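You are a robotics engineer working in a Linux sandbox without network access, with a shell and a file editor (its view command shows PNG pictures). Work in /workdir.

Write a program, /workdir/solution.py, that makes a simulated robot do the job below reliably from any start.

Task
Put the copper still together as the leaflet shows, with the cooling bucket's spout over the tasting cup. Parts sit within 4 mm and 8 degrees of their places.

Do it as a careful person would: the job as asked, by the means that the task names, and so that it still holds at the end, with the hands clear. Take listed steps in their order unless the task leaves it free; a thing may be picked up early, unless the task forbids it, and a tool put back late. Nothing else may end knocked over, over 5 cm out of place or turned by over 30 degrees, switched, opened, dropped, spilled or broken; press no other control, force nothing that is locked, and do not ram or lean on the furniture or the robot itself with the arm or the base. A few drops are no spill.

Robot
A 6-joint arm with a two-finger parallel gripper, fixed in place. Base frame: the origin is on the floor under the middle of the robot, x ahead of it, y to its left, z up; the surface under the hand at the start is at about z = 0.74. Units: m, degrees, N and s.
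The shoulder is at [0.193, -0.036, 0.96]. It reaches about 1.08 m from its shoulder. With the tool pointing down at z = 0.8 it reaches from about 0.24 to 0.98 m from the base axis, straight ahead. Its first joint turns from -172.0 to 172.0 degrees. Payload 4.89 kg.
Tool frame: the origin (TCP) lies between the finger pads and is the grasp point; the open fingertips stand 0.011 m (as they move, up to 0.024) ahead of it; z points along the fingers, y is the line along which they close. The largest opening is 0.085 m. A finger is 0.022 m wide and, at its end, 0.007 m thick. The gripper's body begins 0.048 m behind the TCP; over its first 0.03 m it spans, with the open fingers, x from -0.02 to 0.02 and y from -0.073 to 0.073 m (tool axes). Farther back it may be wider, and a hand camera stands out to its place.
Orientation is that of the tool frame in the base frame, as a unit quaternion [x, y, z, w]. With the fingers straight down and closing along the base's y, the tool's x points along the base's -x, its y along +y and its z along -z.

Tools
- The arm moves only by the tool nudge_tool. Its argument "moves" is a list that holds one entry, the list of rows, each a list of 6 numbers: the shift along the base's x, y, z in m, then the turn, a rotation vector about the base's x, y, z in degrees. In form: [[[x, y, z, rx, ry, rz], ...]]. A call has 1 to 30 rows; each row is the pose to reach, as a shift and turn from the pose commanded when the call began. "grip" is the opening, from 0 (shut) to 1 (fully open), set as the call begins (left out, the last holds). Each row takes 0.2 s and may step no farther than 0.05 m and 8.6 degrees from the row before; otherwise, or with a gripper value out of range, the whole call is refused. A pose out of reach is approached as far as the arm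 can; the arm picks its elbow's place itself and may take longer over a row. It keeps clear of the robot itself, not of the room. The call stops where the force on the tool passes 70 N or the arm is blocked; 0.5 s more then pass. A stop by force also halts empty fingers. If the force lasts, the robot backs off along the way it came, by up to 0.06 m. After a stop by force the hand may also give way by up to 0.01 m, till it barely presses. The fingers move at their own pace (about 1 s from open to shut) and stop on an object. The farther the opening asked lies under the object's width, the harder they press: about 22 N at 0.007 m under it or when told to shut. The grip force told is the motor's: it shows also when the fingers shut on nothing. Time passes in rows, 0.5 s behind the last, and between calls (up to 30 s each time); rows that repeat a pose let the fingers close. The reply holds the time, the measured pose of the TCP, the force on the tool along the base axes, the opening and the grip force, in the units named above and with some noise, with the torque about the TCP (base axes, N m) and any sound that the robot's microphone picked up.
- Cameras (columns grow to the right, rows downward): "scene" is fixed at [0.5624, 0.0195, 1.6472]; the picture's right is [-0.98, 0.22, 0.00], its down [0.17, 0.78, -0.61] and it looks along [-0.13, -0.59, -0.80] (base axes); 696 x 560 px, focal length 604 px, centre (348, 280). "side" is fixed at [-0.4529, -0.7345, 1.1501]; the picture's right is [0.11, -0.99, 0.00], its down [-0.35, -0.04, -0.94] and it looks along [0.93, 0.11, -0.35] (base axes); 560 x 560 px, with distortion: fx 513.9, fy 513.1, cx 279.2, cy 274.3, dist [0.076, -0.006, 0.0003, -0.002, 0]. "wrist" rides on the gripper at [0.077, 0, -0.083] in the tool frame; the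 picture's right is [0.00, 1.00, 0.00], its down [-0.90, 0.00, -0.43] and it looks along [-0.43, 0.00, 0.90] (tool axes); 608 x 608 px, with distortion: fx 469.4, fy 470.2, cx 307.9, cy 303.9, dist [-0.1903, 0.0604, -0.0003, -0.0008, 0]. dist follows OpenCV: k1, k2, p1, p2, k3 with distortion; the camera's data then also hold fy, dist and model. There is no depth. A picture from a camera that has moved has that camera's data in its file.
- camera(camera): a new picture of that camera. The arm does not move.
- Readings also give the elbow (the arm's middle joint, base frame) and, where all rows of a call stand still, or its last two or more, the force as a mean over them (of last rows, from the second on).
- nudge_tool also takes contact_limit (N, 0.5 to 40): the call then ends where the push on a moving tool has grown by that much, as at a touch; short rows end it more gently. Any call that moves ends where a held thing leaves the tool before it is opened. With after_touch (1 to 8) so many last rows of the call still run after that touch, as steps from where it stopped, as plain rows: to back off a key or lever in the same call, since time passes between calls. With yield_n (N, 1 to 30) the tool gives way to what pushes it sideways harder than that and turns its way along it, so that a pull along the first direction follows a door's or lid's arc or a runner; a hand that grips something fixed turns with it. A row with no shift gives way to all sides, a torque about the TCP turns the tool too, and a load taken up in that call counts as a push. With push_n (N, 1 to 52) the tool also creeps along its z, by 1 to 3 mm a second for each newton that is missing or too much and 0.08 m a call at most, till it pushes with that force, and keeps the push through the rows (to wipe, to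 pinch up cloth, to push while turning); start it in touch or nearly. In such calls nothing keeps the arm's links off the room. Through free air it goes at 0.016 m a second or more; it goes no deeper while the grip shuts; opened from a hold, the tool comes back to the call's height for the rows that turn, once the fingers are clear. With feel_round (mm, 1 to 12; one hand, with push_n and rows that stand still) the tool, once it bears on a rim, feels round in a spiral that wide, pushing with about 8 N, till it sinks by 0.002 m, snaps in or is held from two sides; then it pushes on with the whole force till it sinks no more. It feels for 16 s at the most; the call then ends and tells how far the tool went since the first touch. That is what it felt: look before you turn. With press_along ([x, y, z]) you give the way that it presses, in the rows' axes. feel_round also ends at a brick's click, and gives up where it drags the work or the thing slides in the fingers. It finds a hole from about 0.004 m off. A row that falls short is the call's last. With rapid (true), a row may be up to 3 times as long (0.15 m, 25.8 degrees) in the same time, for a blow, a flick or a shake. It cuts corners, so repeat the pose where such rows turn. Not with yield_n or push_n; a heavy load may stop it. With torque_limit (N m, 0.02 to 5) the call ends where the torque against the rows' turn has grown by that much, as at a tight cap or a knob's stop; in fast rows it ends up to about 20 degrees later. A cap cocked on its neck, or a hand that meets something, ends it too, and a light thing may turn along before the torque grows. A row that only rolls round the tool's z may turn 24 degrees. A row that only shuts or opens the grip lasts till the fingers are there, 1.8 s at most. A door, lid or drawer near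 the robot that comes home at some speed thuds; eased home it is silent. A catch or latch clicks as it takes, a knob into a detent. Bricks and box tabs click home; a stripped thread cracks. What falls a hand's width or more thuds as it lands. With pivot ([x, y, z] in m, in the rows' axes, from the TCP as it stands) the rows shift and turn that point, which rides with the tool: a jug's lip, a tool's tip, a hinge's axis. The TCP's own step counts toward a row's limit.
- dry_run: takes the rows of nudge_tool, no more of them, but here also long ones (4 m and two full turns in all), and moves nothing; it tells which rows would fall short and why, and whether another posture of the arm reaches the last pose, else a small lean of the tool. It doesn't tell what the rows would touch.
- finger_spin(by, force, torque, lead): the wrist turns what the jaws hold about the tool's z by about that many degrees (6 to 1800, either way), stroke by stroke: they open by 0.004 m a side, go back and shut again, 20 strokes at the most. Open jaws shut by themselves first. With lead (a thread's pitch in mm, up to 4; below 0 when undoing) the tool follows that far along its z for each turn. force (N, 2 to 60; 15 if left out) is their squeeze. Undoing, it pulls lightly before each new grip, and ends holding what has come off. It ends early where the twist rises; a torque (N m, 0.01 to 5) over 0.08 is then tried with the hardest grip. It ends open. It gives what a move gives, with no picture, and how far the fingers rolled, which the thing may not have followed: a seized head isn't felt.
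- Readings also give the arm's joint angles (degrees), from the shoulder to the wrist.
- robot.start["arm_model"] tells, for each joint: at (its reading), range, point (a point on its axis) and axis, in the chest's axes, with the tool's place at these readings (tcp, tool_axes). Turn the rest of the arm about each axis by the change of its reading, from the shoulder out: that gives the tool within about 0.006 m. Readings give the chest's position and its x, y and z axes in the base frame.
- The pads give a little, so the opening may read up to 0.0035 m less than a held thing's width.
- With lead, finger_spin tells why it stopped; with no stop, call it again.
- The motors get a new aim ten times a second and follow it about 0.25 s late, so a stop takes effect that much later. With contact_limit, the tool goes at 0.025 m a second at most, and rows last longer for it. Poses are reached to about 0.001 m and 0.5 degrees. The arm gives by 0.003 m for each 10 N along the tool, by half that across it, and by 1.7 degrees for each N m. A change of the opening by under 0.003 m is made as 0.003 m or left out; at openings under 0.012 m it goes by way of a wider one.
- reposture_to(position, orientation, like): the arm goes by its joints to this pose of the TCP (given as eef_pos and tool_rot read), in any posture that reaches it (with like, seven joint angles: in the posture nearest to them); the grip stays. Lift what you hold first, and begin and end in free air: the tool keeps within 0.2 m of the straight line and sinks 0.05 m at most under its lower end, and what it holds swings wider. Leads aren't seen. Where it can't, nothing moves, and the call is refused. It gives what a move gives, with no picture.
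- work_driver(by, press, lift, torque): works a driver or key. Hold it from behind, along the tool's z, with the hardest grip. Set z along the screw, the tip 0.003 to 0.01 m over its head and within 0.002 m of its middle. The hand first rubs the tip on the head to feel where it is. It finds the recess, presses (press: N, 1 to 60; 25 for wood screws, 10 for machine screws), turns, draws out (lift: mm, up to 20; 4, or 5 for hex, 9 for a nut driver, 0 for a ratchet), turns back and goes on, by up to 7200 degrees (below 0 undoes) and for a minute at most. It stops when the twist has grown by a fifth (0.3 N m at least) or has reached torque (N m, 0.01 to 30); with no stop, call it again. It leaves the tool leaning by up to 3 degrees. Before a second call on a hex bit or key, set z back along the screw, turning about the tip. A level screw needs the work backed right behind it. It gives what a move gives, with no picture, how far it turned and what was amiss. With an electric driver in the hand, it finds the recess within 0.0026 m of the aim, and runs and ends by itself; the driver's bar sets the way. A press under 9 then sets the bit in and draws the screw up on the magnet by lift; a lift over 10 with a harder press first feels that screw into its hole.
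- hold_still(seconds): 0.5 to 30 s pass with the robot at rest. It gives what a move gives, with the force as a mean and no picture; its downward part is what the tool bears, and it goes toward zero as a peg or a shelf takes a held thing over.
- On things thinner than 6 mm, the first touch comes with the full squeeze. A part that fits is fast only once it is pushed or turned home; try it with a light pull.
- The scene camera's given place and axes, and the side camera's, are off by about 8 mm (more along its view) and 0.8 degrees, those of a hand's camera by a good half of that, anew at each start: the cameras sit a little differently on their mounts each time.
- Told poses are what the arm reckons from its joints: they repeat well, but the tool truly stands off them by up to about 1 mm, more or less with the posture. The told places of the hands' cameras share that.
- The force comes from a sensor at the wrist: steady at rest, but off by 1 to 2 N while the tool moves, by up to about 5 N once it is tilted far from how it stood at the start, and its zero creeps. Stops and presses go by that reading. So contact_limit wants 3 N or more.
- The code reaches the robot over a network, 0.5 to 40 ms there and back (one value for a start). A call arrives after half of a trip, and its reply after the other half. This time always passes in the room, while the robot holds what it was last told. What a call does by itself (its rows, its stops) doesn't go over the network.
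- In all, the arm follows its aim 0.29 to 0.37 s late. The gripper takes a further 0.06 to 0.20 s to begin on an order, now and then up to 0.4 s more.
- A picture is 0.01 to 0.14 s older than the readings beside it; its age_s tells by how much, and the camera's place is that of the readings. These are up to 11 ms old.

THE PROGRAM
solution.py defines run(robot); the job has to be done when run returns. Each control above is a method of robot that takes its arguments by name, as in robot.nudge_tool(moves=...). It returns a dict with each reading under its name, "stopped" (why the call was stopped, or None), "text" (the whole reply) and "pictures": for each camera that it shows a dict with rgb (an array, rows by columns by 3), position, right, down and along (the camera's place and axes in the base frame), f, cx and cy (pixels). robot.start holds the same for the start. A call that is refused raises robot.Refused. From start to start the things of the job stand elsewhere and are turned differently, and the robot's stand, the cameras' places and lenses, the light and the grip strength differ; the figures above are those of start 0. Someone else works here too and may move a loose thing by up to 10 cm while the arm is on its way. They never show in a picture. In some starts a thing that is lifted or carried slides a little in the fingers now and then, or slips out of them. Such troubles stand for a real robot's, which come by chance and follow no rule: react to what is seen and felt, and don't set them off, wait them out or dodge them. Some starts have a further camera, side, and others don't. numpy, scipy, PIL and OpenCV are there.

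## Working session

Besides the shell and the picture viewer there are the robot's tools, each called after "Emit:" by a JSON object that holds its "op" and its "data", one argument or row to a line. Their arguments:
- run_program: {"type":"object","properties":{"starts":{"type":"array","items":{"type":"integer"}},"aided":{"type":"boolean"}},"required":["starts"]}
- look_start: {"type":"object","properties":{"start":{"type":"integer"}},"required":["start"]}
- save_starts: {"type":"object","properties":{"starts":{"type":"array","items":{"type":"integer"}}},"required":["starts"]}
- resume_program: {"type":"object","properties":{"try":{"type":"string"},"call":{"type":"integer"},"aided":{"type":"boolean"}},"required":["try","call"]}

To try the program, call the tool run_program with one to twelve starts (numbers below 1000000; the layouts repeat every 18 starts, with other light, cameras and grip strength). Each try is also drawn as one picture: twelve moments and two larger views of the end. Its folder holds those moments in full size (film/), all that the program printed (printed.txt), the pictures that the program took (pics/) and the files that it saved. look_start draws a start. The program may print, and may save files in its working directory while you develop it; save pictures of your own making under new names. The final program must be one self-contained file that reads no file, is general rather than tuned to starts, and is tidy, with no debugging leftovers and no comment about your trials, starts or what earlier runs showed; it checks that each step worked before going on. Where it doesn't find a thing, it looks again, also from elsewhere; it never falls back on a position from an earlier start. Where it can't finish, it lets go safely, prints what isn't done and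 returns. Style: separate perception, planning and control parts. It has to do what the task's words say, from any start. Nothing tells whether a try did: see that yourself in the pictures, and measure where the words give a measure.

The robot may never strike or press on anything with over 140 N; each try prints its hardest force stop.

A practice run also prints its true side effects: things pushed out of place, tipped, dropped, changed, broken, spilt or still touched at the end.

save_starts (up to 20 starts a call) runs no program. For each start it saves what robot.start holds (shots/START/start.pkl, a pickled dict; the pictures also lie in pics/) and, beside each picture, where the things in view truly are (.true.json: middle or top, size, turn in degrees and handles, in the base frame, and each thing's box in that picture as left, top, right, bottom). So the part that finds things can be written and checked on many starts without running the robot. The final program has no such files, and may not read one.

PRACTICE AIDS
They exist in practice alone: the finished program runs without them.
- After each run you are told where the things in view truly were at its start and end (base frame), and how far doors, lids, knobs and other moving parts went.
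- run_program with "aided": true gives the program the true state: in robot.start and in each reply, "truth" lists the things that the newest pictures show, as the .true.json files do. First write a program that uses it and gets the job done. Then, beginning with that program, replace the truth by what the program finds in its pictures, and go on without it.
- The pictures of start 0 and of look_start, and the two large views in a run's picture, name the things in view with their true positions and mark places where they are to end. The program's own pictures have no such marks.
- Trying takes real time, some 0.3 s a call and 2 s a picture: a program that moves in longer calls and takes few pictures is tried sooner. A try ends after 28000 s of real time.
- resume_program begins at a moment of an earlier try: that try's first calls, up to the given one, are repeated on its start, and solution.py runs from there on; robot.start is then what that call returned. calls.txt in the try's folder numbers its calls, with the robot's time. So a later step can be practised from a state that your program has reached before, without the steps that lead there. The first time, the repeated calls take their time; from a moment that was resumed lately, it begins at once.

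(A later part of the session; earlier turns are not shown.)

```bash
        cheap = extra + slant(tools[:, 2]) + self.kinematics.strain(stations).max(axis=0)
        best = (bound, None)
        for index in np.argsort(cheap):
            if cheap[index] >= best[0] - 0.05:
                break
            cost = cheap[index]
            for tool, gap in zip(stations[:, index], gaps):
                room = self.room(tool, gap)
                cost = max(cost, cheap[index] + 4 * np.exp(-room / (5 * MM))
                           if room > TIGHT else np.inf)
                if cost >= best[0]:
                    break
            else:
                best = (cost, index)
        return best

    def plan_move(self, part, place, goals, rise=0.04, bound=26.0):
        """The best way to take a part for one of the goals: the hold and its width, or None."""
        start, options = Goals(place @ copies(part.period), rise), []
        for handle in part.handles:
            (holds, costs), width = grasps(handle), handle.width * MM
            leave = goals.floor(holds, width)
            floor = costs + start.floor(holds, width) + leave
            options += [(floor[i], costs[i], leave[i], holds[i], width)
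                        for i in np.flatnonzero(floor < bound)]
        plan, patience = None, 25
        for floor, cost, least, hold, width in sorted(options, key=lambda option: option[0]):
            if floor >= bound or not patience:
                break
            takes, leaves = start.poses(hold, width) @ hold, goals.poses(hold, width) @ hold
            strains = [self.kinematics.strain(tools).min() for tools in (takes, leaves)]
            if floor + sum(strains) >= bound or not fits_hand(part, hold, width):
                continue
            patience -= plan is not None
            take, index = self.best_tool(takes, width, start.rise, bound - cost - least)
            if index is None:
                continue
            leave, goal = self.best_tool(leaves, width, goals.rise, bound - cost - take)
            if goal is not None:
                bound, plan = cost + take + leave, (inverse(place) @ takes[index], width)
        return plan

    def free_sites(self, outline, near, count=3):
        """Free places on the table, in easy reach and not far from a point, at all headings."""
        steps = np.arange(-1.0, 1.0, 0.03)
        spots = np.dstack(np.meshgrid(steps, steps)).reshape(-1, 2)
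        edge = depth_inside(outline, spots)
        spots, edge = spots[edge > 0.08], edge[edge > 0.08]
        free, _ = cKDTree(self.tree.data[::5, :2]).query(spots)
        radius = np.linalg.norm(spots - self.kinematics.centre[:2], axis=1)
        costs = (np.linalg.norm(spots - near[:2], axis=1) + 8 * np.maximum(0.14 - free, 0)
                 + 4 * np.maximum(0.15 - edge, 0) + 3 * np.maximum(np.abs(radius - 0.62) - 0.08, 0))
        sites = []
        for _ in range(count if len(spots) else 0):
            spot = spots[costs.argmin()]
            sites += [pose((*spot, 0), yaw) for yaw in range(0, 360, 15)]
            costs[np.linalg.norm(spots - spot, axis=1) < 0.1] += 0.3
        return np.array(sites)

    def way_out(self, tool, gap, load, rise):
        """The shift that lifts a load: straight up unless it lies under something."""
        def room(shift):
            return min(self.room(shifted(tool, share * shift), gap, load)
                       for share in np.linspace(0.25, 1, 6))

        if room(rise * UP) > min(self.room(tool, gap, load) - MM, MM):
            return rise * UP
        return max([rise * UP] + [0.06 * direction(angle) + lift * UP for lift in (0.012, rise)
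                                  for angle in range(0, 360, 30)], key=room)

'''+tail.replace('lowest_corners(hand_at(gap), tool).min()','headroom(hand_at(gap), tool[2]).min() + TABLE')
open('src/g_plan.py','w').write(s)
s=open('src/a_head.py').read().replace('import dataclass','import dataclass, field');open('src/a_head.py','w').write(s)

# ---------------- world
s=open('src/e_world.py').read()
a=s.index('    def seat(self');b=s.index('    def rate(')
s=s[:a]+'''    def ideal(self, part):
        """The pose that a part has in a still without play."""
        return self.poses[BASE] if part is BASE else self.ideal(part.host) @ pose(
            np.array(part.seat) * MM)

    def seat(self, part):
        """The pose for a part: in its host, and as near to the ideal as the play allows."""
        ideal = self.ideal(part)
        ends = [(self.poses[part.host], ideal)]
        if part is PIPE:
            ends.append((self.poses[COIL], self.ideal(COIL)))
        points = []
        for host, due in ends:
            point = apply(host, np.array(part.seat) * MM)[:2]
            offset = due[:2, 3] - point
            points.append(point + unit(offset) * min(0.6 * np.linalg.norm(offset), 0.8 * MM))
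        if part is PIPE:
            span = points[1] - points[0]
            start = (points[0] + points[1] - PIPE_SPAN * MM * unit(span)) / 2
            return pose((*start, ideal[2, 3]), heading(span))
        return pose((*points[0], ideal[2, 3]), yaw_of(ideal))

'''+s[b:]
a=s.index('    def sits(self')
s=s[:a]+'''    def shows(self, part, views):
        """Whether one of the views would show most of a part that is where it is thought to be."""
        place = self.poses[part]
        points = apply(place, spread_sample(part.shape.skin, 40)[:, :3])
        return any(view.sees(points, self.around(place, part)).mean() > 0.7 for view in views)

    def sits(self, part, views):
        """Whether the views show a part level in its seat. If so, its pose is set there."""
        seat = self.seat(part)
        turn = wrap(yaw_of(self.poses[part]) - yaw_of(seat), part.period) if part.period else 0.0
        level = self.refine(part, seat @ pose(yaw=turn), views)
        free = self.refine(part, level, views, ANY_WAY, spreads=(6, 4, 2.5, 1.5, 1.0, 0.7))
        score, rival = (self.rate(part, place, views) or 0.0 for place in (level, free))
        turn = wrap(yaw_of(level) - yaw_of(seat), part.period) if part.period > 90 else 0.0
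        if (score > max(self.SURE, 0.85 * rival) and abs(turn) < 5
                and np.linalg.norm(level[:3, 3] - seat[:3, 3]) < 3 * MM):
            self.poses[part] = level
            return True
        return False

    def attempt(self, part, start, views, freedom=None, spreads=(4, 2, 1)):
        """A fit of a part from a starting pose, with its score."""
        place = self.refine(part, start, views, freedom, spreads=spreads)
        sunk = apply(place, part.shape.cloud)[:, 2].min() < TABLE - 3 * MM
        return 0.0 if sunk else self.rate(part, place, views) or 0.0, place

    def examine(self, part, views):
        """Fit a part in whatever way it leans or is turned over. Returns whether it is there."""
        shape, place, pivot = part.shape, self.poses[part], pivot_of(part)
        clues = [Evidence(view, self.around(place, part)) for view in views]
        starts = [place, place @ pose(pivot, roll=180) @ pose(-pivot)]
        if part in (BUCKET, COIL, TRIVET):
            spin = np.array([0, 0, 0, 0, 0, np.radians(part.period / 2)])
            starts = [align(shape, start, clues, spin, pivot, start[:3, :3]) for start in starts]
        starts += [align(shape, start, clues, np.array([0.012, 0.012, 0.02, 0.5, 0.5, 0.5]), pivot)
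                   for start in (place, *starts)]
        score, free = best_of(self.attempt(part, start, views, ANY_WAY, (6, 4, 2.5, 1.5, 1.0, 0.7))
                              for start in starts)
        resting, settled = self.attempt(part, place, views, spreads=(4, 2.5, 1.5, 1.0, 0.7))
        self.poses[part] = settled if resting > 0.95 * score else free
        return max(score, resting) > self.SURE

    def pick_out(self, part, votes, clues, fallen=False):
        """The best of the poses that the votes suggest for a part, with its score."""
        shape, pivot, large = part.shape, pivot_of(part), part.shape.reach > 0.12
        ways = rests(part) if fallen else rests(part)[:1]
        if part is PIPE:
            ways = [shifted(ways[0], 12 * MM * UP), *ways[1:]]
        guesses = []
        for rest in ways:
            on_end = abs(rest[2, 2]) > 0.99
            spins = on_end and part in (BUCKET, COIL)
            period = 1 if spins else part.period or 1 if on_end else 360
            peaks = votes.peaks(shape, rest, range(0, period, 6 if large else 12), 4)
            guesses += [(score, place, np.radians(part.period / 2) if spins else 0.15)
                        for score, place in peaks]
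        options = [(0.0, None)]
        for _, place, turn in sorted(guesses, key=lambda guess: -guess[0])[:10 if fallen else 4]:
            views = [clue.view for clue in clues if clue.view.inside(
                clue.view.project(apply(place, shape.middle)), -600 * shape.reach)]
            level = align(shape, place, clues, np.array([0.012, 0.012, 0, 0, 0, turn]), pivot)
            options.append(self.attempt(part, level, views,
                                        spreads=(8, 5, 3, 2, 1) if large else (4, 2, 1)))
            if not large and 0.05 < options[-1][0] < 0.7 > best_of(options)[0]:
                lean = 0.5 * fallen
                raised = align(shape, level, clues, np.array([0.01, 0.01, 0.025, lean, lean, lean]),
                               pivot)
                score, raised = self.attempt(part, raised, views, ANY_WAY)
                options.append((score - 0.1, raised))
            if best_of(options)[0] > 0.72 and not large and not fallen:
                break
        return best_of(options)

    def search(self, parts, views, near=None, fallen=False, least=SURE):
        """Look for parts on the table, or near a point of it. Returns those not found."""
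        for part in parts:
            self.poses.pop(part, None)
        area = self.table.outline
        if near is not None:
            _, area = cv2.intersectConvexConvex(area, square(near, 0.25).astype(np.float32))
        if area is None or len(area) < 3:
            return list(parts)
        clues = [Evidence(view, self.bodies()) for view in views]
        votes = Votes(clues, cv2.convexHull(area)[:, 0], max(p.shape.reach for p in parts) + 0.02)
        for part in parts:
            score, place = self.pick_out(part, votes, clues, fallen)
            if score > least:
                self.poses[part] = place
        return [part for part in parts if part not in self.poses]


'''
open('src/e_world.py','w').write(s)
s=open('src/e_find.py').read()
s=s.replace('def find_in_hand(','''def best_of(options):
    """Of (score, pose) pairs, that with the highest score."""
    return max(options, key=lambda option: option[0])


def find_in_hand(''').replace('if max(score for score, _ in options) < 0.55:','if best_of(options)[0] < 0.55:').replace('''0.06))
    return max(options, key=lambda option: option[0])''','''0.06))
    return best_of(options)''')
open('src/e_find.py','w').write(s)
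EOF
cat > src/h_arm.py <<'EOF'
# ======================================================================================
# Control
# ======================================================================================

class Mishap(Exception):
    """A step didn't go as planned and has to be begun again."""


class Stuck(Exception):
    """The job can't go on."""


class Arm:
    """The robot's motions and readings."""

    STRIDE = 0.034

    def __init__(self, robot):
        self.robot, self.camera, self.kinematics = robot, Camera(), Kinematics(robot.start)
        self.read(robot.start)

    def read(self, reply):
        self.tool = pose(reply["eef_pos"])
        self.tool[:3, :3] = Rotation.from_quat(reply["tool_rot"]).as_matrix()
        self.gap, self.squeeze = reply["finger_gap"], reply["finger_force"]

    def look(self):
        view = View(self.robot.camera(camera="wrist")["pictures"]["wrist"], self.camera, self.gap)
        self.tool = view.tool
        return view

    def run(self, tools, **options):
        """Go through tool poses. Returns why the robot stopped, if it did."""
        for batch in np.array_split(np.array(tools), 1 + (len(tools) - 1) // 30):
            rows = [[*(tool[:3, 3] - self.tool[:3, 3]),
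                     *np.degrees(rotation_between(self.tool, tool))] for tool in batch]
            try:
                reply = self.robot.nudge_tool(moves=[np.round(rows, 5).tolist()], **options)
            except self.robot.Refused as refusal:
                raise Mishap(f"a move was refused: {refusal}") from refusal
            self.read(reply)
            if reply["stopped"]:
                return reply["stopped"]
        return None

    def glide(self, way, effort, stride=STRIDE):
        """Follow a way, a function from 0..1 to tool poses, starting and stopping gently."""
        pieces = 1 + int(effort / stride / 17)
        steps = np.linspace(0, 1, 3 + int(1.5 * effort / stride / pieces))[1:]
        shares = [*(steps ** 2 * (3 - 2 * steps)), 1.0]
        for piece in range(pieces):
            tools = [way((piece + share) / pieces) for share in shares]
            stopped = self.run(tools)
            if stopped or apart(self.tool, tools[-1]) > 0.015:
                raise Mishap(stopped or "the arm fell short")

    def travel(self, route):
        for begin, end in zip(route, route[1:]):
            effort = self.kinematics.effort(begin, end)
            if effort > 0.5 * MM:
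                self.glide(lambda share: self.kinematics.tool(begin + share * (end - begin)), effort)

    def line(self, goal, stride=0.02):
        start = self.tool
        self.glide(lambda share: blend(start, goal, share), apart(start, goal), stride)

    def feel(self, goal, stride, limit):
        """Go slowly in a straight line, stopping at a touch. Returns whether it stopped."""
        shares = np.linspace(0, 1, 2 + int(apart(self.tool, goal) / stride))[1:]
        tools = [blend(self.tool, goal, share) for share in shares]
        return self.run([*tools, goal], contact_limit=limit) is not None

    def grip(self, gap):
        self.run([self.tool] * 3, grip=float(np.clip(gap / OPEN, 0, 1)))


EOF
python3 - <<'EOF'
s=open('/workdir/src/a_head.py').read()
s=s.replace('def blend(','''def apart(first, second):
    """How far two poses are from each other, with a turn counted as a length too."""
    return max(np.linalg.norm(second[:3, 3] - first[:3, 3]),
               0.3 * np.linalg.norm(rotation_between(first, second)))


def blend(''')
open('/workdir/src/a_head.py','w').write(s)
EOF
cat > src/i_job.py <<'EOF'
@dataclass
class Load:
    """A part in the hand: the tool's pose in its frame, the pinched width and its tilt before."""

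    part: Part
    hold: np.ndarray
    width: float
    tilt: float

    def body(self, tool):
        return self.part.shape, tool @ inverse(self.hold)

    def points(self):
        return apply(inverse(self.hold), self.part.shape.cloud[::7])


class Job:
    """The assembly, step by step."""

    ATTEMPTS = 14
    SURVEYS = (((0.36, 0.58, 0.80), 0), ((0.3, 0.47, 0.69), 15))

    def __init__(self, robot):
        self.arm, self.world, self.load = Arm(robot), World(), None
        self.world.table.add(View(robot.start["pictures"]["wrist"], self.arm.camera, self.arm.gap))

    # ---- Getting about ----

    def space(self, *without):
        return Space(self.arm.kinematics, self.world.bodies(*without))

    def travel(self, goal):
        route = self.space().route(self.arm.tool, goal, self.arm.gap,
                                   self.load and self.load.points())
        if route is None:
            raise Mishap("there is no free way")
        self.arm.travel(route)

    def back_off(self, distance=0.1):
        """Draw the empty hand back along its fingers, as far as it has room."""
        arm, space = self.arm, self.space()
        least, goal = min(space.room(arm.tool, arm.gap), TIGHT) - 2 * MM, None
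        for step in np.linspace(0.01, distance, 10):
            tool = backed(arm.tool, step)
            if space.room(tool, arm.gap) < least or np.isinf(arm.kinematics.strain(tool)):
                break
            goal = tool
        if goal is not None:
            arm.line(goal)

    # ---- Looking ----

    def look(self):
        """A picture with the empty fingers out of the way."""
        if self.arm.gap < OPEN - 5 * MM and self.space().room(self.arm.tool, OPEN) > 0.01:
            self.arm.grip(OPEN)
        return self.arm.look()

    def survey(self, rings, pitch):
        """Pictures from above of the whole table, whose outline grows with them."""
        kinematics, table, views = self.arm.kinematics, self.world.table, []
        space = self.space()
        stations = [tool for tool in survey_stations(kinematics, rings, pitch)
                    if space.room(tool, OPEN) > 0.025]
        while True:
            here = kinematics.posture(self.arm.tool)
            wanted = [index for index, tool in enumerate(stations) if not views
                      or depth_inside(table.outline, apply(tool, (-0.08, 0, 0.3))) > -0.08]
            if not wanted:
                return views
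            self.travel(stations.pop(min(wanted, key=lambda index: kinematics.effort(
                here, kinematics.posture(stations[index])))))
            views.append(self.look())
            table.add(views[-1])

    def look_round(self, part, place, distance, count, known=()):
        """Pictures of a part's place from other sides than those of the known views."""
        targets, views = apply(place, spread_sample(part.shape.skin, 60)[:, :3]), []
        for tool in self.space().viewpoints(targets, distance, count, self.world.bodies(part),
                                            [view.eye for view in known]):
            self.travel(tool)
            views.append(self.look())
        return views

    def look_closely(self, part, count, known=()):
        return self.look_round(part, self.world.poses[part],
                               min(0.19 + 1.3 * part.shape.reach, 0.36), count, known)

    def take_stock(self):
        """Find all the things on the table, and the hand camera's true mount."""
        world, camera, views = self.world, self.arm.camera, []
        for rings, pitch in self.SURVEYS:
            views += self.survey(rings, pitch)
            if not world.search([BASE], views, least=0.25):
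                break
        else:
            raise Stuck("the base is not to be seen")
        world.poses[BASE], = calibrate(camera, world.bodies(), views, (12, 8, 5, 3, 2, 1.5, 1))
        missing = world.search([LEAFLET, STAND], views, least=0.3) + world.search(LARGEST_FIRST, views)
        near = self.look_round(BASE, world.poses[BASE], 0.33, 5)
        if not world.follow(BASE, near):
            self.relocate(BASE)
            views, near = [], self.look_round(BASE, world.poses[BASE], 0.33, 5)
        world.poses[BASE], = calibrate(camera, [(BASE.shape, world.poses[BASE])], views + near,
                                       (3, 2, 1.5, 1, 1))
        for part in missing:
            self.find(part)
        self.review(near)

    def sweeps(self, part, last):
        """Sets of pictures in which to look for a part: around its last place, then everywhere."""
        if last is not None:
            views = []
            for _ in range(2):
                views += self.look_round(part, last, 0.42, 3, views)
                yield views, apply(last, part.shape.middle)
        for rings, pitch in self.SURVEYS:
            yield self.survey(rings, pitch), None

    def find(self, part, last=None):
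        """Look for a part, however it lies. Returns whether it has been found."""
        world = self.world
        world.poses.pop(part, None)
        for views, near in self.sweeps(part, last):
            if not world.search([part], views, near, fallen=part in STEPS, least=0.2):
                close = self.look_closely(part, 3)
                if world.examine(part, close) if part in STEPS else world.follow(part, close):
                    self.sightings += views
                    return True
                del world.poses[part]
        return False

    def relocate(self, part):
        """Look for a thing that isn't where it was."""
        world, before = self.world, self.world.poses[part]
        if part in world.seated:
            world.seated.remove(part)
        found = self.find(part, before)
        if part is BASE:
            if not found:
                raise Stuck("the base is not to be seen")
            world.carry_along(before)

    def review(self, views):
        """Check the things that the views show. Returns whether one had been moved."""
        world, moved = self.world, False
        for part, before in list(world.poses.items()):
            if (world.shows(part, views) and (world.rate(part, before, views) or 0.0) < 0.15
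                    and not (world.follow_base(views) if part is BASE else world.follow(part, views))):
                self.relocate(part)
                moved = True
        return moved

    # ---- Taking a part ----

    def seat_goals(self, part):
        return Goals(self.world.seat(part) @ copies(part.period), part.depth * MM + 0.03)

    def table_goals(self, part, place, tilt):
        sites = self.space(part).free_sites(self.world.table.outline, place[:3, 3])
        return put_down_goals(part, tilt, sites)

    def rise(self, part):
        """How far a part has to be lifted to come free."""
        lowest = apply(self.world.poses[part], part.shape.cloud)[:, 2].min()
        return 0.04 if lowest < TABLE + 0.015 else max(0.04, part.depth * MM + 0.02)

    def plan(self, part):
        """How to take a part for its seat or else to set it down better: the hold and its width."""
        space, place = self.space(part), self.world.poses[part]
        for goals in (self.seat_goals(part), *self.table_goals(part, place, tilt_of(place))):
            plan = space.plan_move(part, place, goals, self.rise(part))
            if plan:
                return plan
        raise Stuck(f"there is no way to take the {part.name}")

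    def reach_for(self, part, hold, width):
        """Bring the open fingers round a part, looking on the way whether all is as it was."""
        world, arm, planned = self.world, self.arm, self.world.poses[part]
        self.travel(backed(planned @ hold, APPROACH[-1]))
        views = [self.look()]
        for distance in (APPROACH[2], APPROACH[2] - 5 * MM):
            if not world.follow(part, views[-1:]):
                self.back_off()
                self.relocate(part)
                raise Mishap(f"the {part.name} wasn't there")
            if apart(world.poses[part] @ hold, planned @ hold) > 0.02 or self.review(views[-1:]):
                raise Mishap("something has been moved")
            if len(views) == 1:
                arm.grip(width + PLAY)
            arm.line(backed(world.poses[part] @ hold, distance))
            if len(views) == 1:
                views.append(arm.look())
        tool = world.poses[part] @ hold
        if arm.feel(tool, 3 * MM, 4) and apart(arm.tool, tool) > 2.5 * MM:
            self.back_off()
            self.relocate(part)
            raise Mishap(f"the fingers met something at the {part.name}")

    def take(self, part):
        world, arm = self.world, self.arm
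        if part not in world.poses and not self.find(part):
            raise Stuck(f"the {part.name} is not to be seen")
        hold, width = self.plan(part)
        self.reach_for(part, hold, width)
        arm.grip(width - 9 * MM)
        rise, place = self.rise(part), world.poses.pop(part)
        self.load = Load(part, inverse(place) @ arm.tool, width, tilt_of(place))
        self.check_grip()
        lifted = shifted(arm.tool, self.space().way_out(arm.tool, arm.gap, self.load.points(), rise))
        if arm.feel(lifted, 4 * MM, 15):
            raise Mishap(f"the {part.name} didn't come up with the hand")
        self.measure_load(arm.look())

    def holding(self):
        load, arm = self.load, self.arm
        return arm.squeeze > 6 and max(load.width - 7 * MM, MM) < arm.gap < load.width + 7 * MM

    def check_grip(self):
        if not self.holding():
            raise Mishap(f"the {self.load.part.name} is not in the fingers")

    def measure_load(self, view):
        """See how the part sits in the fingers."""
        self.check_grip()
        load = self.load
        score, place = find_in_hand(*load.body(view.tool), view, self.world.around(view.tool))
        if score > 0.2:
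            load.hold = inverse(place) @ view.tool
        return score

    # ---- Leaving a part ----

    def choose_goal(self, goals):
        """The goal that suits the load as it is held, or None."""
        load = self.load
        poses = goals.poses(load.hold, load.width)
        turns = [apart(self.arm.tool, shifted(tool, self.arm.tool[:3, 3] - tool[:3, 3]))
                 for tool in poses @ load.hold]
        _, index = self.space().best_tool(poses @ load.hold, load.width, goals.rise,
                                          extra=0.3 * np.array(turns))
        return None if index is None else poses[index]

    def aim(self):
        """Look at the load and its seat. Returns the tool pose that seats it with the least turn."""
        world, load, view = self.world, self.load, self.arm.look()
        self.measure_load(view)
        held = [load.body(view.tool)]
        world.follow_base([view], held)
        for host in (DOME, COIL) if load.part is PIPE else (load.part.host,):
            if host is not BASE:
                world.follow(host, [view], held)
        seat = world.seat(load.part)
        turn = yaw_of(held[0][1]) - yaw_of(seat)
        period = load.part.period
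        return seat @ pose(yaw=period * round(turn / period) if period else turn) @ load.hold

    def lower(self, tool):
        """Go down gently to about a tool pose, till the load rests."""
        if not self.arm.feel(shifted(tool, 2.5 * MM * UP), 1.5 * MM, 4):
            self.arm.feel(shifted(tool, -5 * MM * UP), 0.6 * MM, 3)

    def seat(self):
        """Put the load into its seat and let go. Returns False, still holding it, if it can't."""
        arm, part = self.arm, self.load.part
        goals = self.seat_goals(part)
        goal = self.choose_goal(goals)
        if goal is None:
            return False
        self.travel(shifted(goal @ self.load.hold, goals.rise * UP))
        for _ in range(3):
            for height in (8 * MM, 4 * MM):
                tool = self.aim()
                if self.space().room(tool, arm.gap) < 0:
                    arm.line(shifted(arm.tool, 0.02 * UP))
                    return False
                arm.line(shifted(tool, (part.depth * MM + height) * UP))
            self.lower(tool)
            view = arm.look()
            self.measure_load(view)
            if self.load.body(view.tool)[1][2, 3] - goal[2, 3] < max(3.5 * MM, min(
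                    part.depth, 12) * MM / 2):
                self.release()
                return True
            arm.line(shifted(arm.tool, (tool[2, 3] + part.depth * MM + 0.015 - arm.tool[2, 3]) * UP))
        return False

    def set_down(self):
        """Leave the load at a free place on the table, as near to upright as its hold allows."""
        arm, load = self.arm, self.load
        for goals in self.table_goals(load.part, load.body(arm.tool)[1], load.tilt):
            goal = self.choose_goal(goals)
            if goal is not None:
                break
        else:
            raise Stuck(f"there is no way to set the {load.part.name} down")
        self.travel(shifted(goal @ load.hold, goals.rise * UP))
        self.measure_load(arm.look())
        arm.line(shifted(goal @ load.hold, 8 * MM * UP))
        self.lower(goal @ load.hold)
        self.release()
        if not self.world.examine(load.part, self.look_closely(load.part, 2)):
            self.relocate(load.part)

    def release(self):
        self.check_grip()
        arm, load = self.arm, self.load
        self.world.poses[load.part], self.load = load.body(arm.tool)[1], None
        arm.grip(load.width + PLAY)
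        self.back_off()

    def confirm(self, part):
        """Look at a part from several sides and tell whether it is in its seat."""
        world, views = self.world, [self.look()]
        for count in (1, 2):
            views += self.look_closely(part, count, views)
            world.follow_base(views)
            if world.sits(part, views):
                return True
        if not world.examine(part, views):
            self.relocate(part)
        return False

    # ---- The whole job ----

    def recover(self):
        """Get the hand free, and learn where a part that it has lost has gone."""
        arm, load = self.arm, self.load
        if load is not None and self.holding():
            self.set_down()
        elif load is not None:
            self.load, last = None, load.body(arm.tool)[1]
            arm.grip(min(arm.gap + PLAY + 9 * MM, load.width + PLAY))
            self.back_off(0.06)
            self.sightings = []
            self.find(load.part, shifted(last, (TABLE - last[2, 3]) * UP))
            self.review(self.sightings)

    def fit_in(self, part):
        """One attempt at a step, which may only get the part into a better position for the next."""
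        self.take(part)
        if not self.seat():
            self.set_down()
        elif self.confirm(part):
            self.world.seated.append(part)

    def next_part(self):
        return next((part for part in STEPS if part not in self.world.seated), None)

    def check_still(self):
        """Look at the finished still from all round, and strike off what no longer sits."""
        world = self.world
        views = self.look_round(BOILER, shifted(world.poses[BASE], 0.08 * UP), 0.36, 4)
        world.follow_base(views)
        for part in STEPS:
            if world.shows(part, views) and not (world.sits(part, views) or self.confirm(part)):
                if part in world.seated:
                    world.seated.remove(part)

    def run(self):
        self.sightings = []
        self.take_stock()
        attempts = dict.fromkeys(STEPS, 0)
        while part := self.next_part():
            attempts[part] += 1
            if attempts[part] > self.ATTEMPTS:
                raise Stuck(f"the {part.name} didn't go into its seat")
            try:
                self.recover()
                if part is self.next_part():
                    self.fit_in(part)
                if not self.next_part():
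                    self.check_still()
            except Mishap as mishap:
                print(f"{part.name}: {mishap}")

    def stand_clear(self):
        """Leave whatever the hand holds where it is, gently, and draw the hand away."""
        arm = self.arm
        if self.load is not None and self.holding():
            lowest = apply(arm.tool, self.load.points())[:, 2].min()
            arm.feel(shifted(arm.tool, (TABLE - lowest - 5 * MM) * UP), 2 * MM, 4)
            self.release()
        self.load, here = None, arm.kinematics.posture(arm.tool)
        space = self.space()
        self.travel(min((tool for tool in survey_stations(arm.kinematics, (0.36,), 0)
                         if space.room(tool, OPEN) >= space.FAR),
                        key=lambda tool: arm.kinematics.effort(here, arm.kinematics.posture(tool))))


def run(robot):
    job = Job(robot)
    for stage in (job.run, job.stand_clear):
        try:
            stage()
        except (Stuck, Mishap) as reason:
            print(f"Stopped: {reason}.")
    left = [part.name for part in STEPS if part not in job.world.seated]
    print(f"Not in place: {', '.join(left)}." if left else "The still is assembled.")
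EOF
cat > dev/t6.py <<'EOF'
# offline planner chain: t6.py nominal K.. | drops K.. | rests K PART..
exec(open('/workdir/dev/lib.py').read())
class FakeArm: pass
def mkjob(start,poses,table):
    j=Job.__new__(Job);j.arm=FakeArm();j.arm.kinematics=Kinematics(start);j.world=World();j.world.poses=dict(poses);j.world.table=table;j.load=None
    j.arm.tool=tool_pose((0.45,-0.1,1.1),0);j.arm.gap=OPEN;return j
def chain(j,p,n=5):
    o='';w=j.world
    for _ in range(n):
        t=time.time();o+=f' [{tilt_of(w.poses[p]):.0f}]'
        try: hold,wd=j.plan(p)
        except Stuck: return o+' STUCK'+f' {time.time()-t:.0f}s'
        a=w.poses[p]@hold;r1=j.space().route(j.arm.tool,backed(a,0.13),OPEN);rise=j.rise(p);pl=w.poses.pop(p)
        j.load=Load(p,hold,wd,tilt_of(pl));S=j.space();out=S.way_out(a,wd,j.load.points(),rise);j.arm.tool=shifted(a,out)
        G=j.seat_goals(p);g=j.choose_goal(G);fin=g is not None
        if not fin:
            for G in j.table_goals(p,pl,tilt_of(pl)):
                g=j.choose_goal(G)
                if g is not None: break
        if g is None: w.poses[p]=pl;return o+' NOGOAL'
        b=g@hold;r2=S.route(j.arm.tool,shifted(b,G.rise*UP),wd,j.load.points())
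        o+=f" w{wd/MM:.0f} {180-tilt_of(a):.0f}>{180-tilt_of(b):.0f} r{S.room(a,wd+PLAY)/MM:.0f}/{S.room(b,wd+PLAY)/MM:.0f}{'' if r1 else ' R1!'}{'' if r2 else ' R2!'}{' side' if abs(out[0])+abs(out[1])>0 else ''} {time.time()-t:.0f}s"
        w.poses[p]=g;j.load=None;j.arm.tool=backed(b,0.1)
        if fin: return o+' OK'
    return o+' LOOP'
def layout(k):
    start,shots,T=load(k);mt,Q=pickle.load(open(f'/workdir/data/fit{k}.pkl','rb'));cam=Camera();tb=TableMap()
    V=[View(s[1],cam,0.085) for s in shots if s[0]=='survey'];cam.mount=mt
    for v in V: tb.add(v)
    return start,{PARTS[n]:p for n,p in Q.items()},tb
def before(j,p):
    for q in STEPS[:STEPS.index(p)]: j.world.poses[q]=j.world.seat(q)
if __name__=='__main__':
  mode=sys.argv[1]
  if mode=='nominal':
    for k in map(int,sys.argv[2:]):
        j=mkjob(*layout(k));print(k,' |'.join(SHORT[p][:3]+chain(j,p).replace(' [0]','').replace(' OK','') for p in STEPS),flush=True)
  if mode=='drops':
    for k in map(int,sys.argv[2:]):
        start,Q,tb=layout(k+18);r=Run(f'012_start{k}')
        for name,n0,n1,last,known,t in pickle.load(open(r.d+'/drops.pkl','rb')):
            p=BYNAME[name];nx=[x for x in r.states if x[1]>=n1 and name in x[3]]
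            if t['centre'][2]<0.7 or tilt_of(nx[0][3][name])<5 or p is BURNER: continue
            j=mkjob(start,Q,tb);before(j,p);j.world.poses[p]=nx[0][3][name];print(k,SHORT[p],chain(j,p),flush=True)
  if mode=='rests':
    rng=np.random.default_rng(int(sys.argv[2]));start,Q,tb=layout(int(sys.argv[2]))
    for p in [PARTS[n] for n in sys.argv[3:]] or STEPS:
        for rest in rests(p)[1:]:
            j=mkjob(start,Q,tb);before(j,p);S=j.space(p)
            while True:
                pl=pose((*(Q[p][:2,3]+rng.normal(0,0.06,2)),TABLE),rng.uniform(0,360))@rest
                if S.tree.query(apply(pl,p.shape.cloud[::5]))[0].min()>2*MM and depth_inside(tb.outline,pl[:3,3])>0.04 and cKDTree(S.tree.data[:,:2]).query(pl[:2,3])[0]>0.008: break
            j.world.poses[p]=pl;print(sys.argv[2],SHORT[p],f'R{np.linalg.norm(pl[:2,3]-(0.06,0)):.2f}',chain(j,p),flush=True)
EOF
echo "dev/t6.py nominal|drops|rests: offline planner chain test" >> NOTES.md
(python3 dev/t6.py nominal 18 24 26 > /tmp/a.txt 2>&1 &) ; timeout 500 python3 dev/t6.py drops 4 5; cat /tmp/a.txt
```

```text
4 wick  [62] w22 22>40 r9/12 4s [0] w22 0>0 r23/9 4s OK
4 cup  [85] STUCK 8s
4 coil  [83] w20 35>50 r14/12 1s OK
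4 bucket  [90] w57 41>50 r15/30 10s [0] w57 0>0 r30/30 0s OK
4 trivet  [71] w4 39>40 r7/16 2s OK
5 thermometer  [180] w32 0>0 r16/16 26s [180] w32 0>0 r16/16 23s [180] w32 0>0 r16/16 22s [180] w32 0>0 r16/16 22s [180] w32 0>0 r16/16 22s LOOP
5 wick  [62] w22 22>40 r9/12 5s [0] w22 0>0 r23/9 5s OK
5 dome  [116] w20 56>60 r7/30 1s OK
5 coil  [83] w20 35>50 r8/12 1s OK
5 bucket  [90] STUCK 15s
5 trivet  [164] w8 45>51 r15/30 1s [71] w4 46>30 r30/14 1s OK
18 bur w42 0>0 r24/15 1s |cup w38 10>10 r27/15 2s |wic w22 0>0 r18/9 8s |tri w4 0>0 r30/21 1s |boi w49 10>10 r30/30 5s |dom w20 10>10 r30/30 1s |buc w57 0>0 r30/28 2s |coi w20 0>0 r30/17 1s |pip w11 0>0 r30/30 3s |the w32 0>0 r16/21 1s
24 bur w42 0>0 r24/15 2s |cup w38 10>10 r27/15 2s |wic w22 20>20 r22/6 3s |tri w4 0>0 r30/21 0s |boi w49 30>30 r30/30 0s |dom w20 0>0 r30/30 0s |buc w57 0>0 r30/30 0s |coi w20 0>0 r30/17 0s |pip w11 0>0 r30/30 0s |the w32 0>0 r20/21 0s
26 bur w42 10>10 r21/21 2s |cup w38 0>0 r25/12 2s |wic w22 0>0 r23/9 6s |tri w4 0>0 r30/21 0s |boi w49 20>20 r30/30 0s |dom w20 0>0 r30/30 0s |buc w57 20>20 r30/28 1s |coi w20 0>0 r30/17 1s |pip w11 15>15 r30/30 0s |the w32 0>0 r20/21 0s
```

```bash
cd /workdir && wc -l src/*.py dev/*.py && cat dev/mk.sh
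```

```text
   112 src/a_head.py
   195 src/b_shape.py
   223 src/c_kit.py
   250 src/d_view.py
   219 src/e_find.py
   195 src/e_world.py
   103 src/f_kin.py
   275 src/g_plan.py
    76 src/h_arm.py
   399 src/i_job.py
  2047 dev/all_src.py
    35 dev/collect.py
    13 dev/d1.py
    16 dev/d2.py
    88 dev/debug.py
    31 dev/dims.py
    39 dev/dropcollect.py
    26 dev/explore_head.py
    22 dev/gmm.py
    70 dev/lib.py
     9 dev/m1.py
    20 dev/m2.py
    31 dev/m2c.py
    64 dev/m3.py
    18 dev/m4.py
    18 dev/p1.py
    29 dev/p2.py
    12 dev/sh2.py
    17 dev/sh3.py
    18 dev/sheet.py
     3 dev/show.py
    17 dev/t1.py
    26 dev/t2.py
    28 dev/t3.py
    18 dev/t4.py
    14 dev/t5.py
    53 dev/t6.py
    20 dev/util.py
     6 dev/v1.py
     9 dev/v2.py
    11 dev/v3.py
    16 dev/v4.py
    11 dev/v5.py
  4902 total
#!/bin/sh
# mk.sh [clean]
cd /workdir
if [ "$1" = clean ]; then cat src/*.py > solution.py; else cat src/*.py dev/debug.py > solution.py; fi
python3 -c "import ast;ast.parse(open('solution.py').read())" && wc -l solution.py
```

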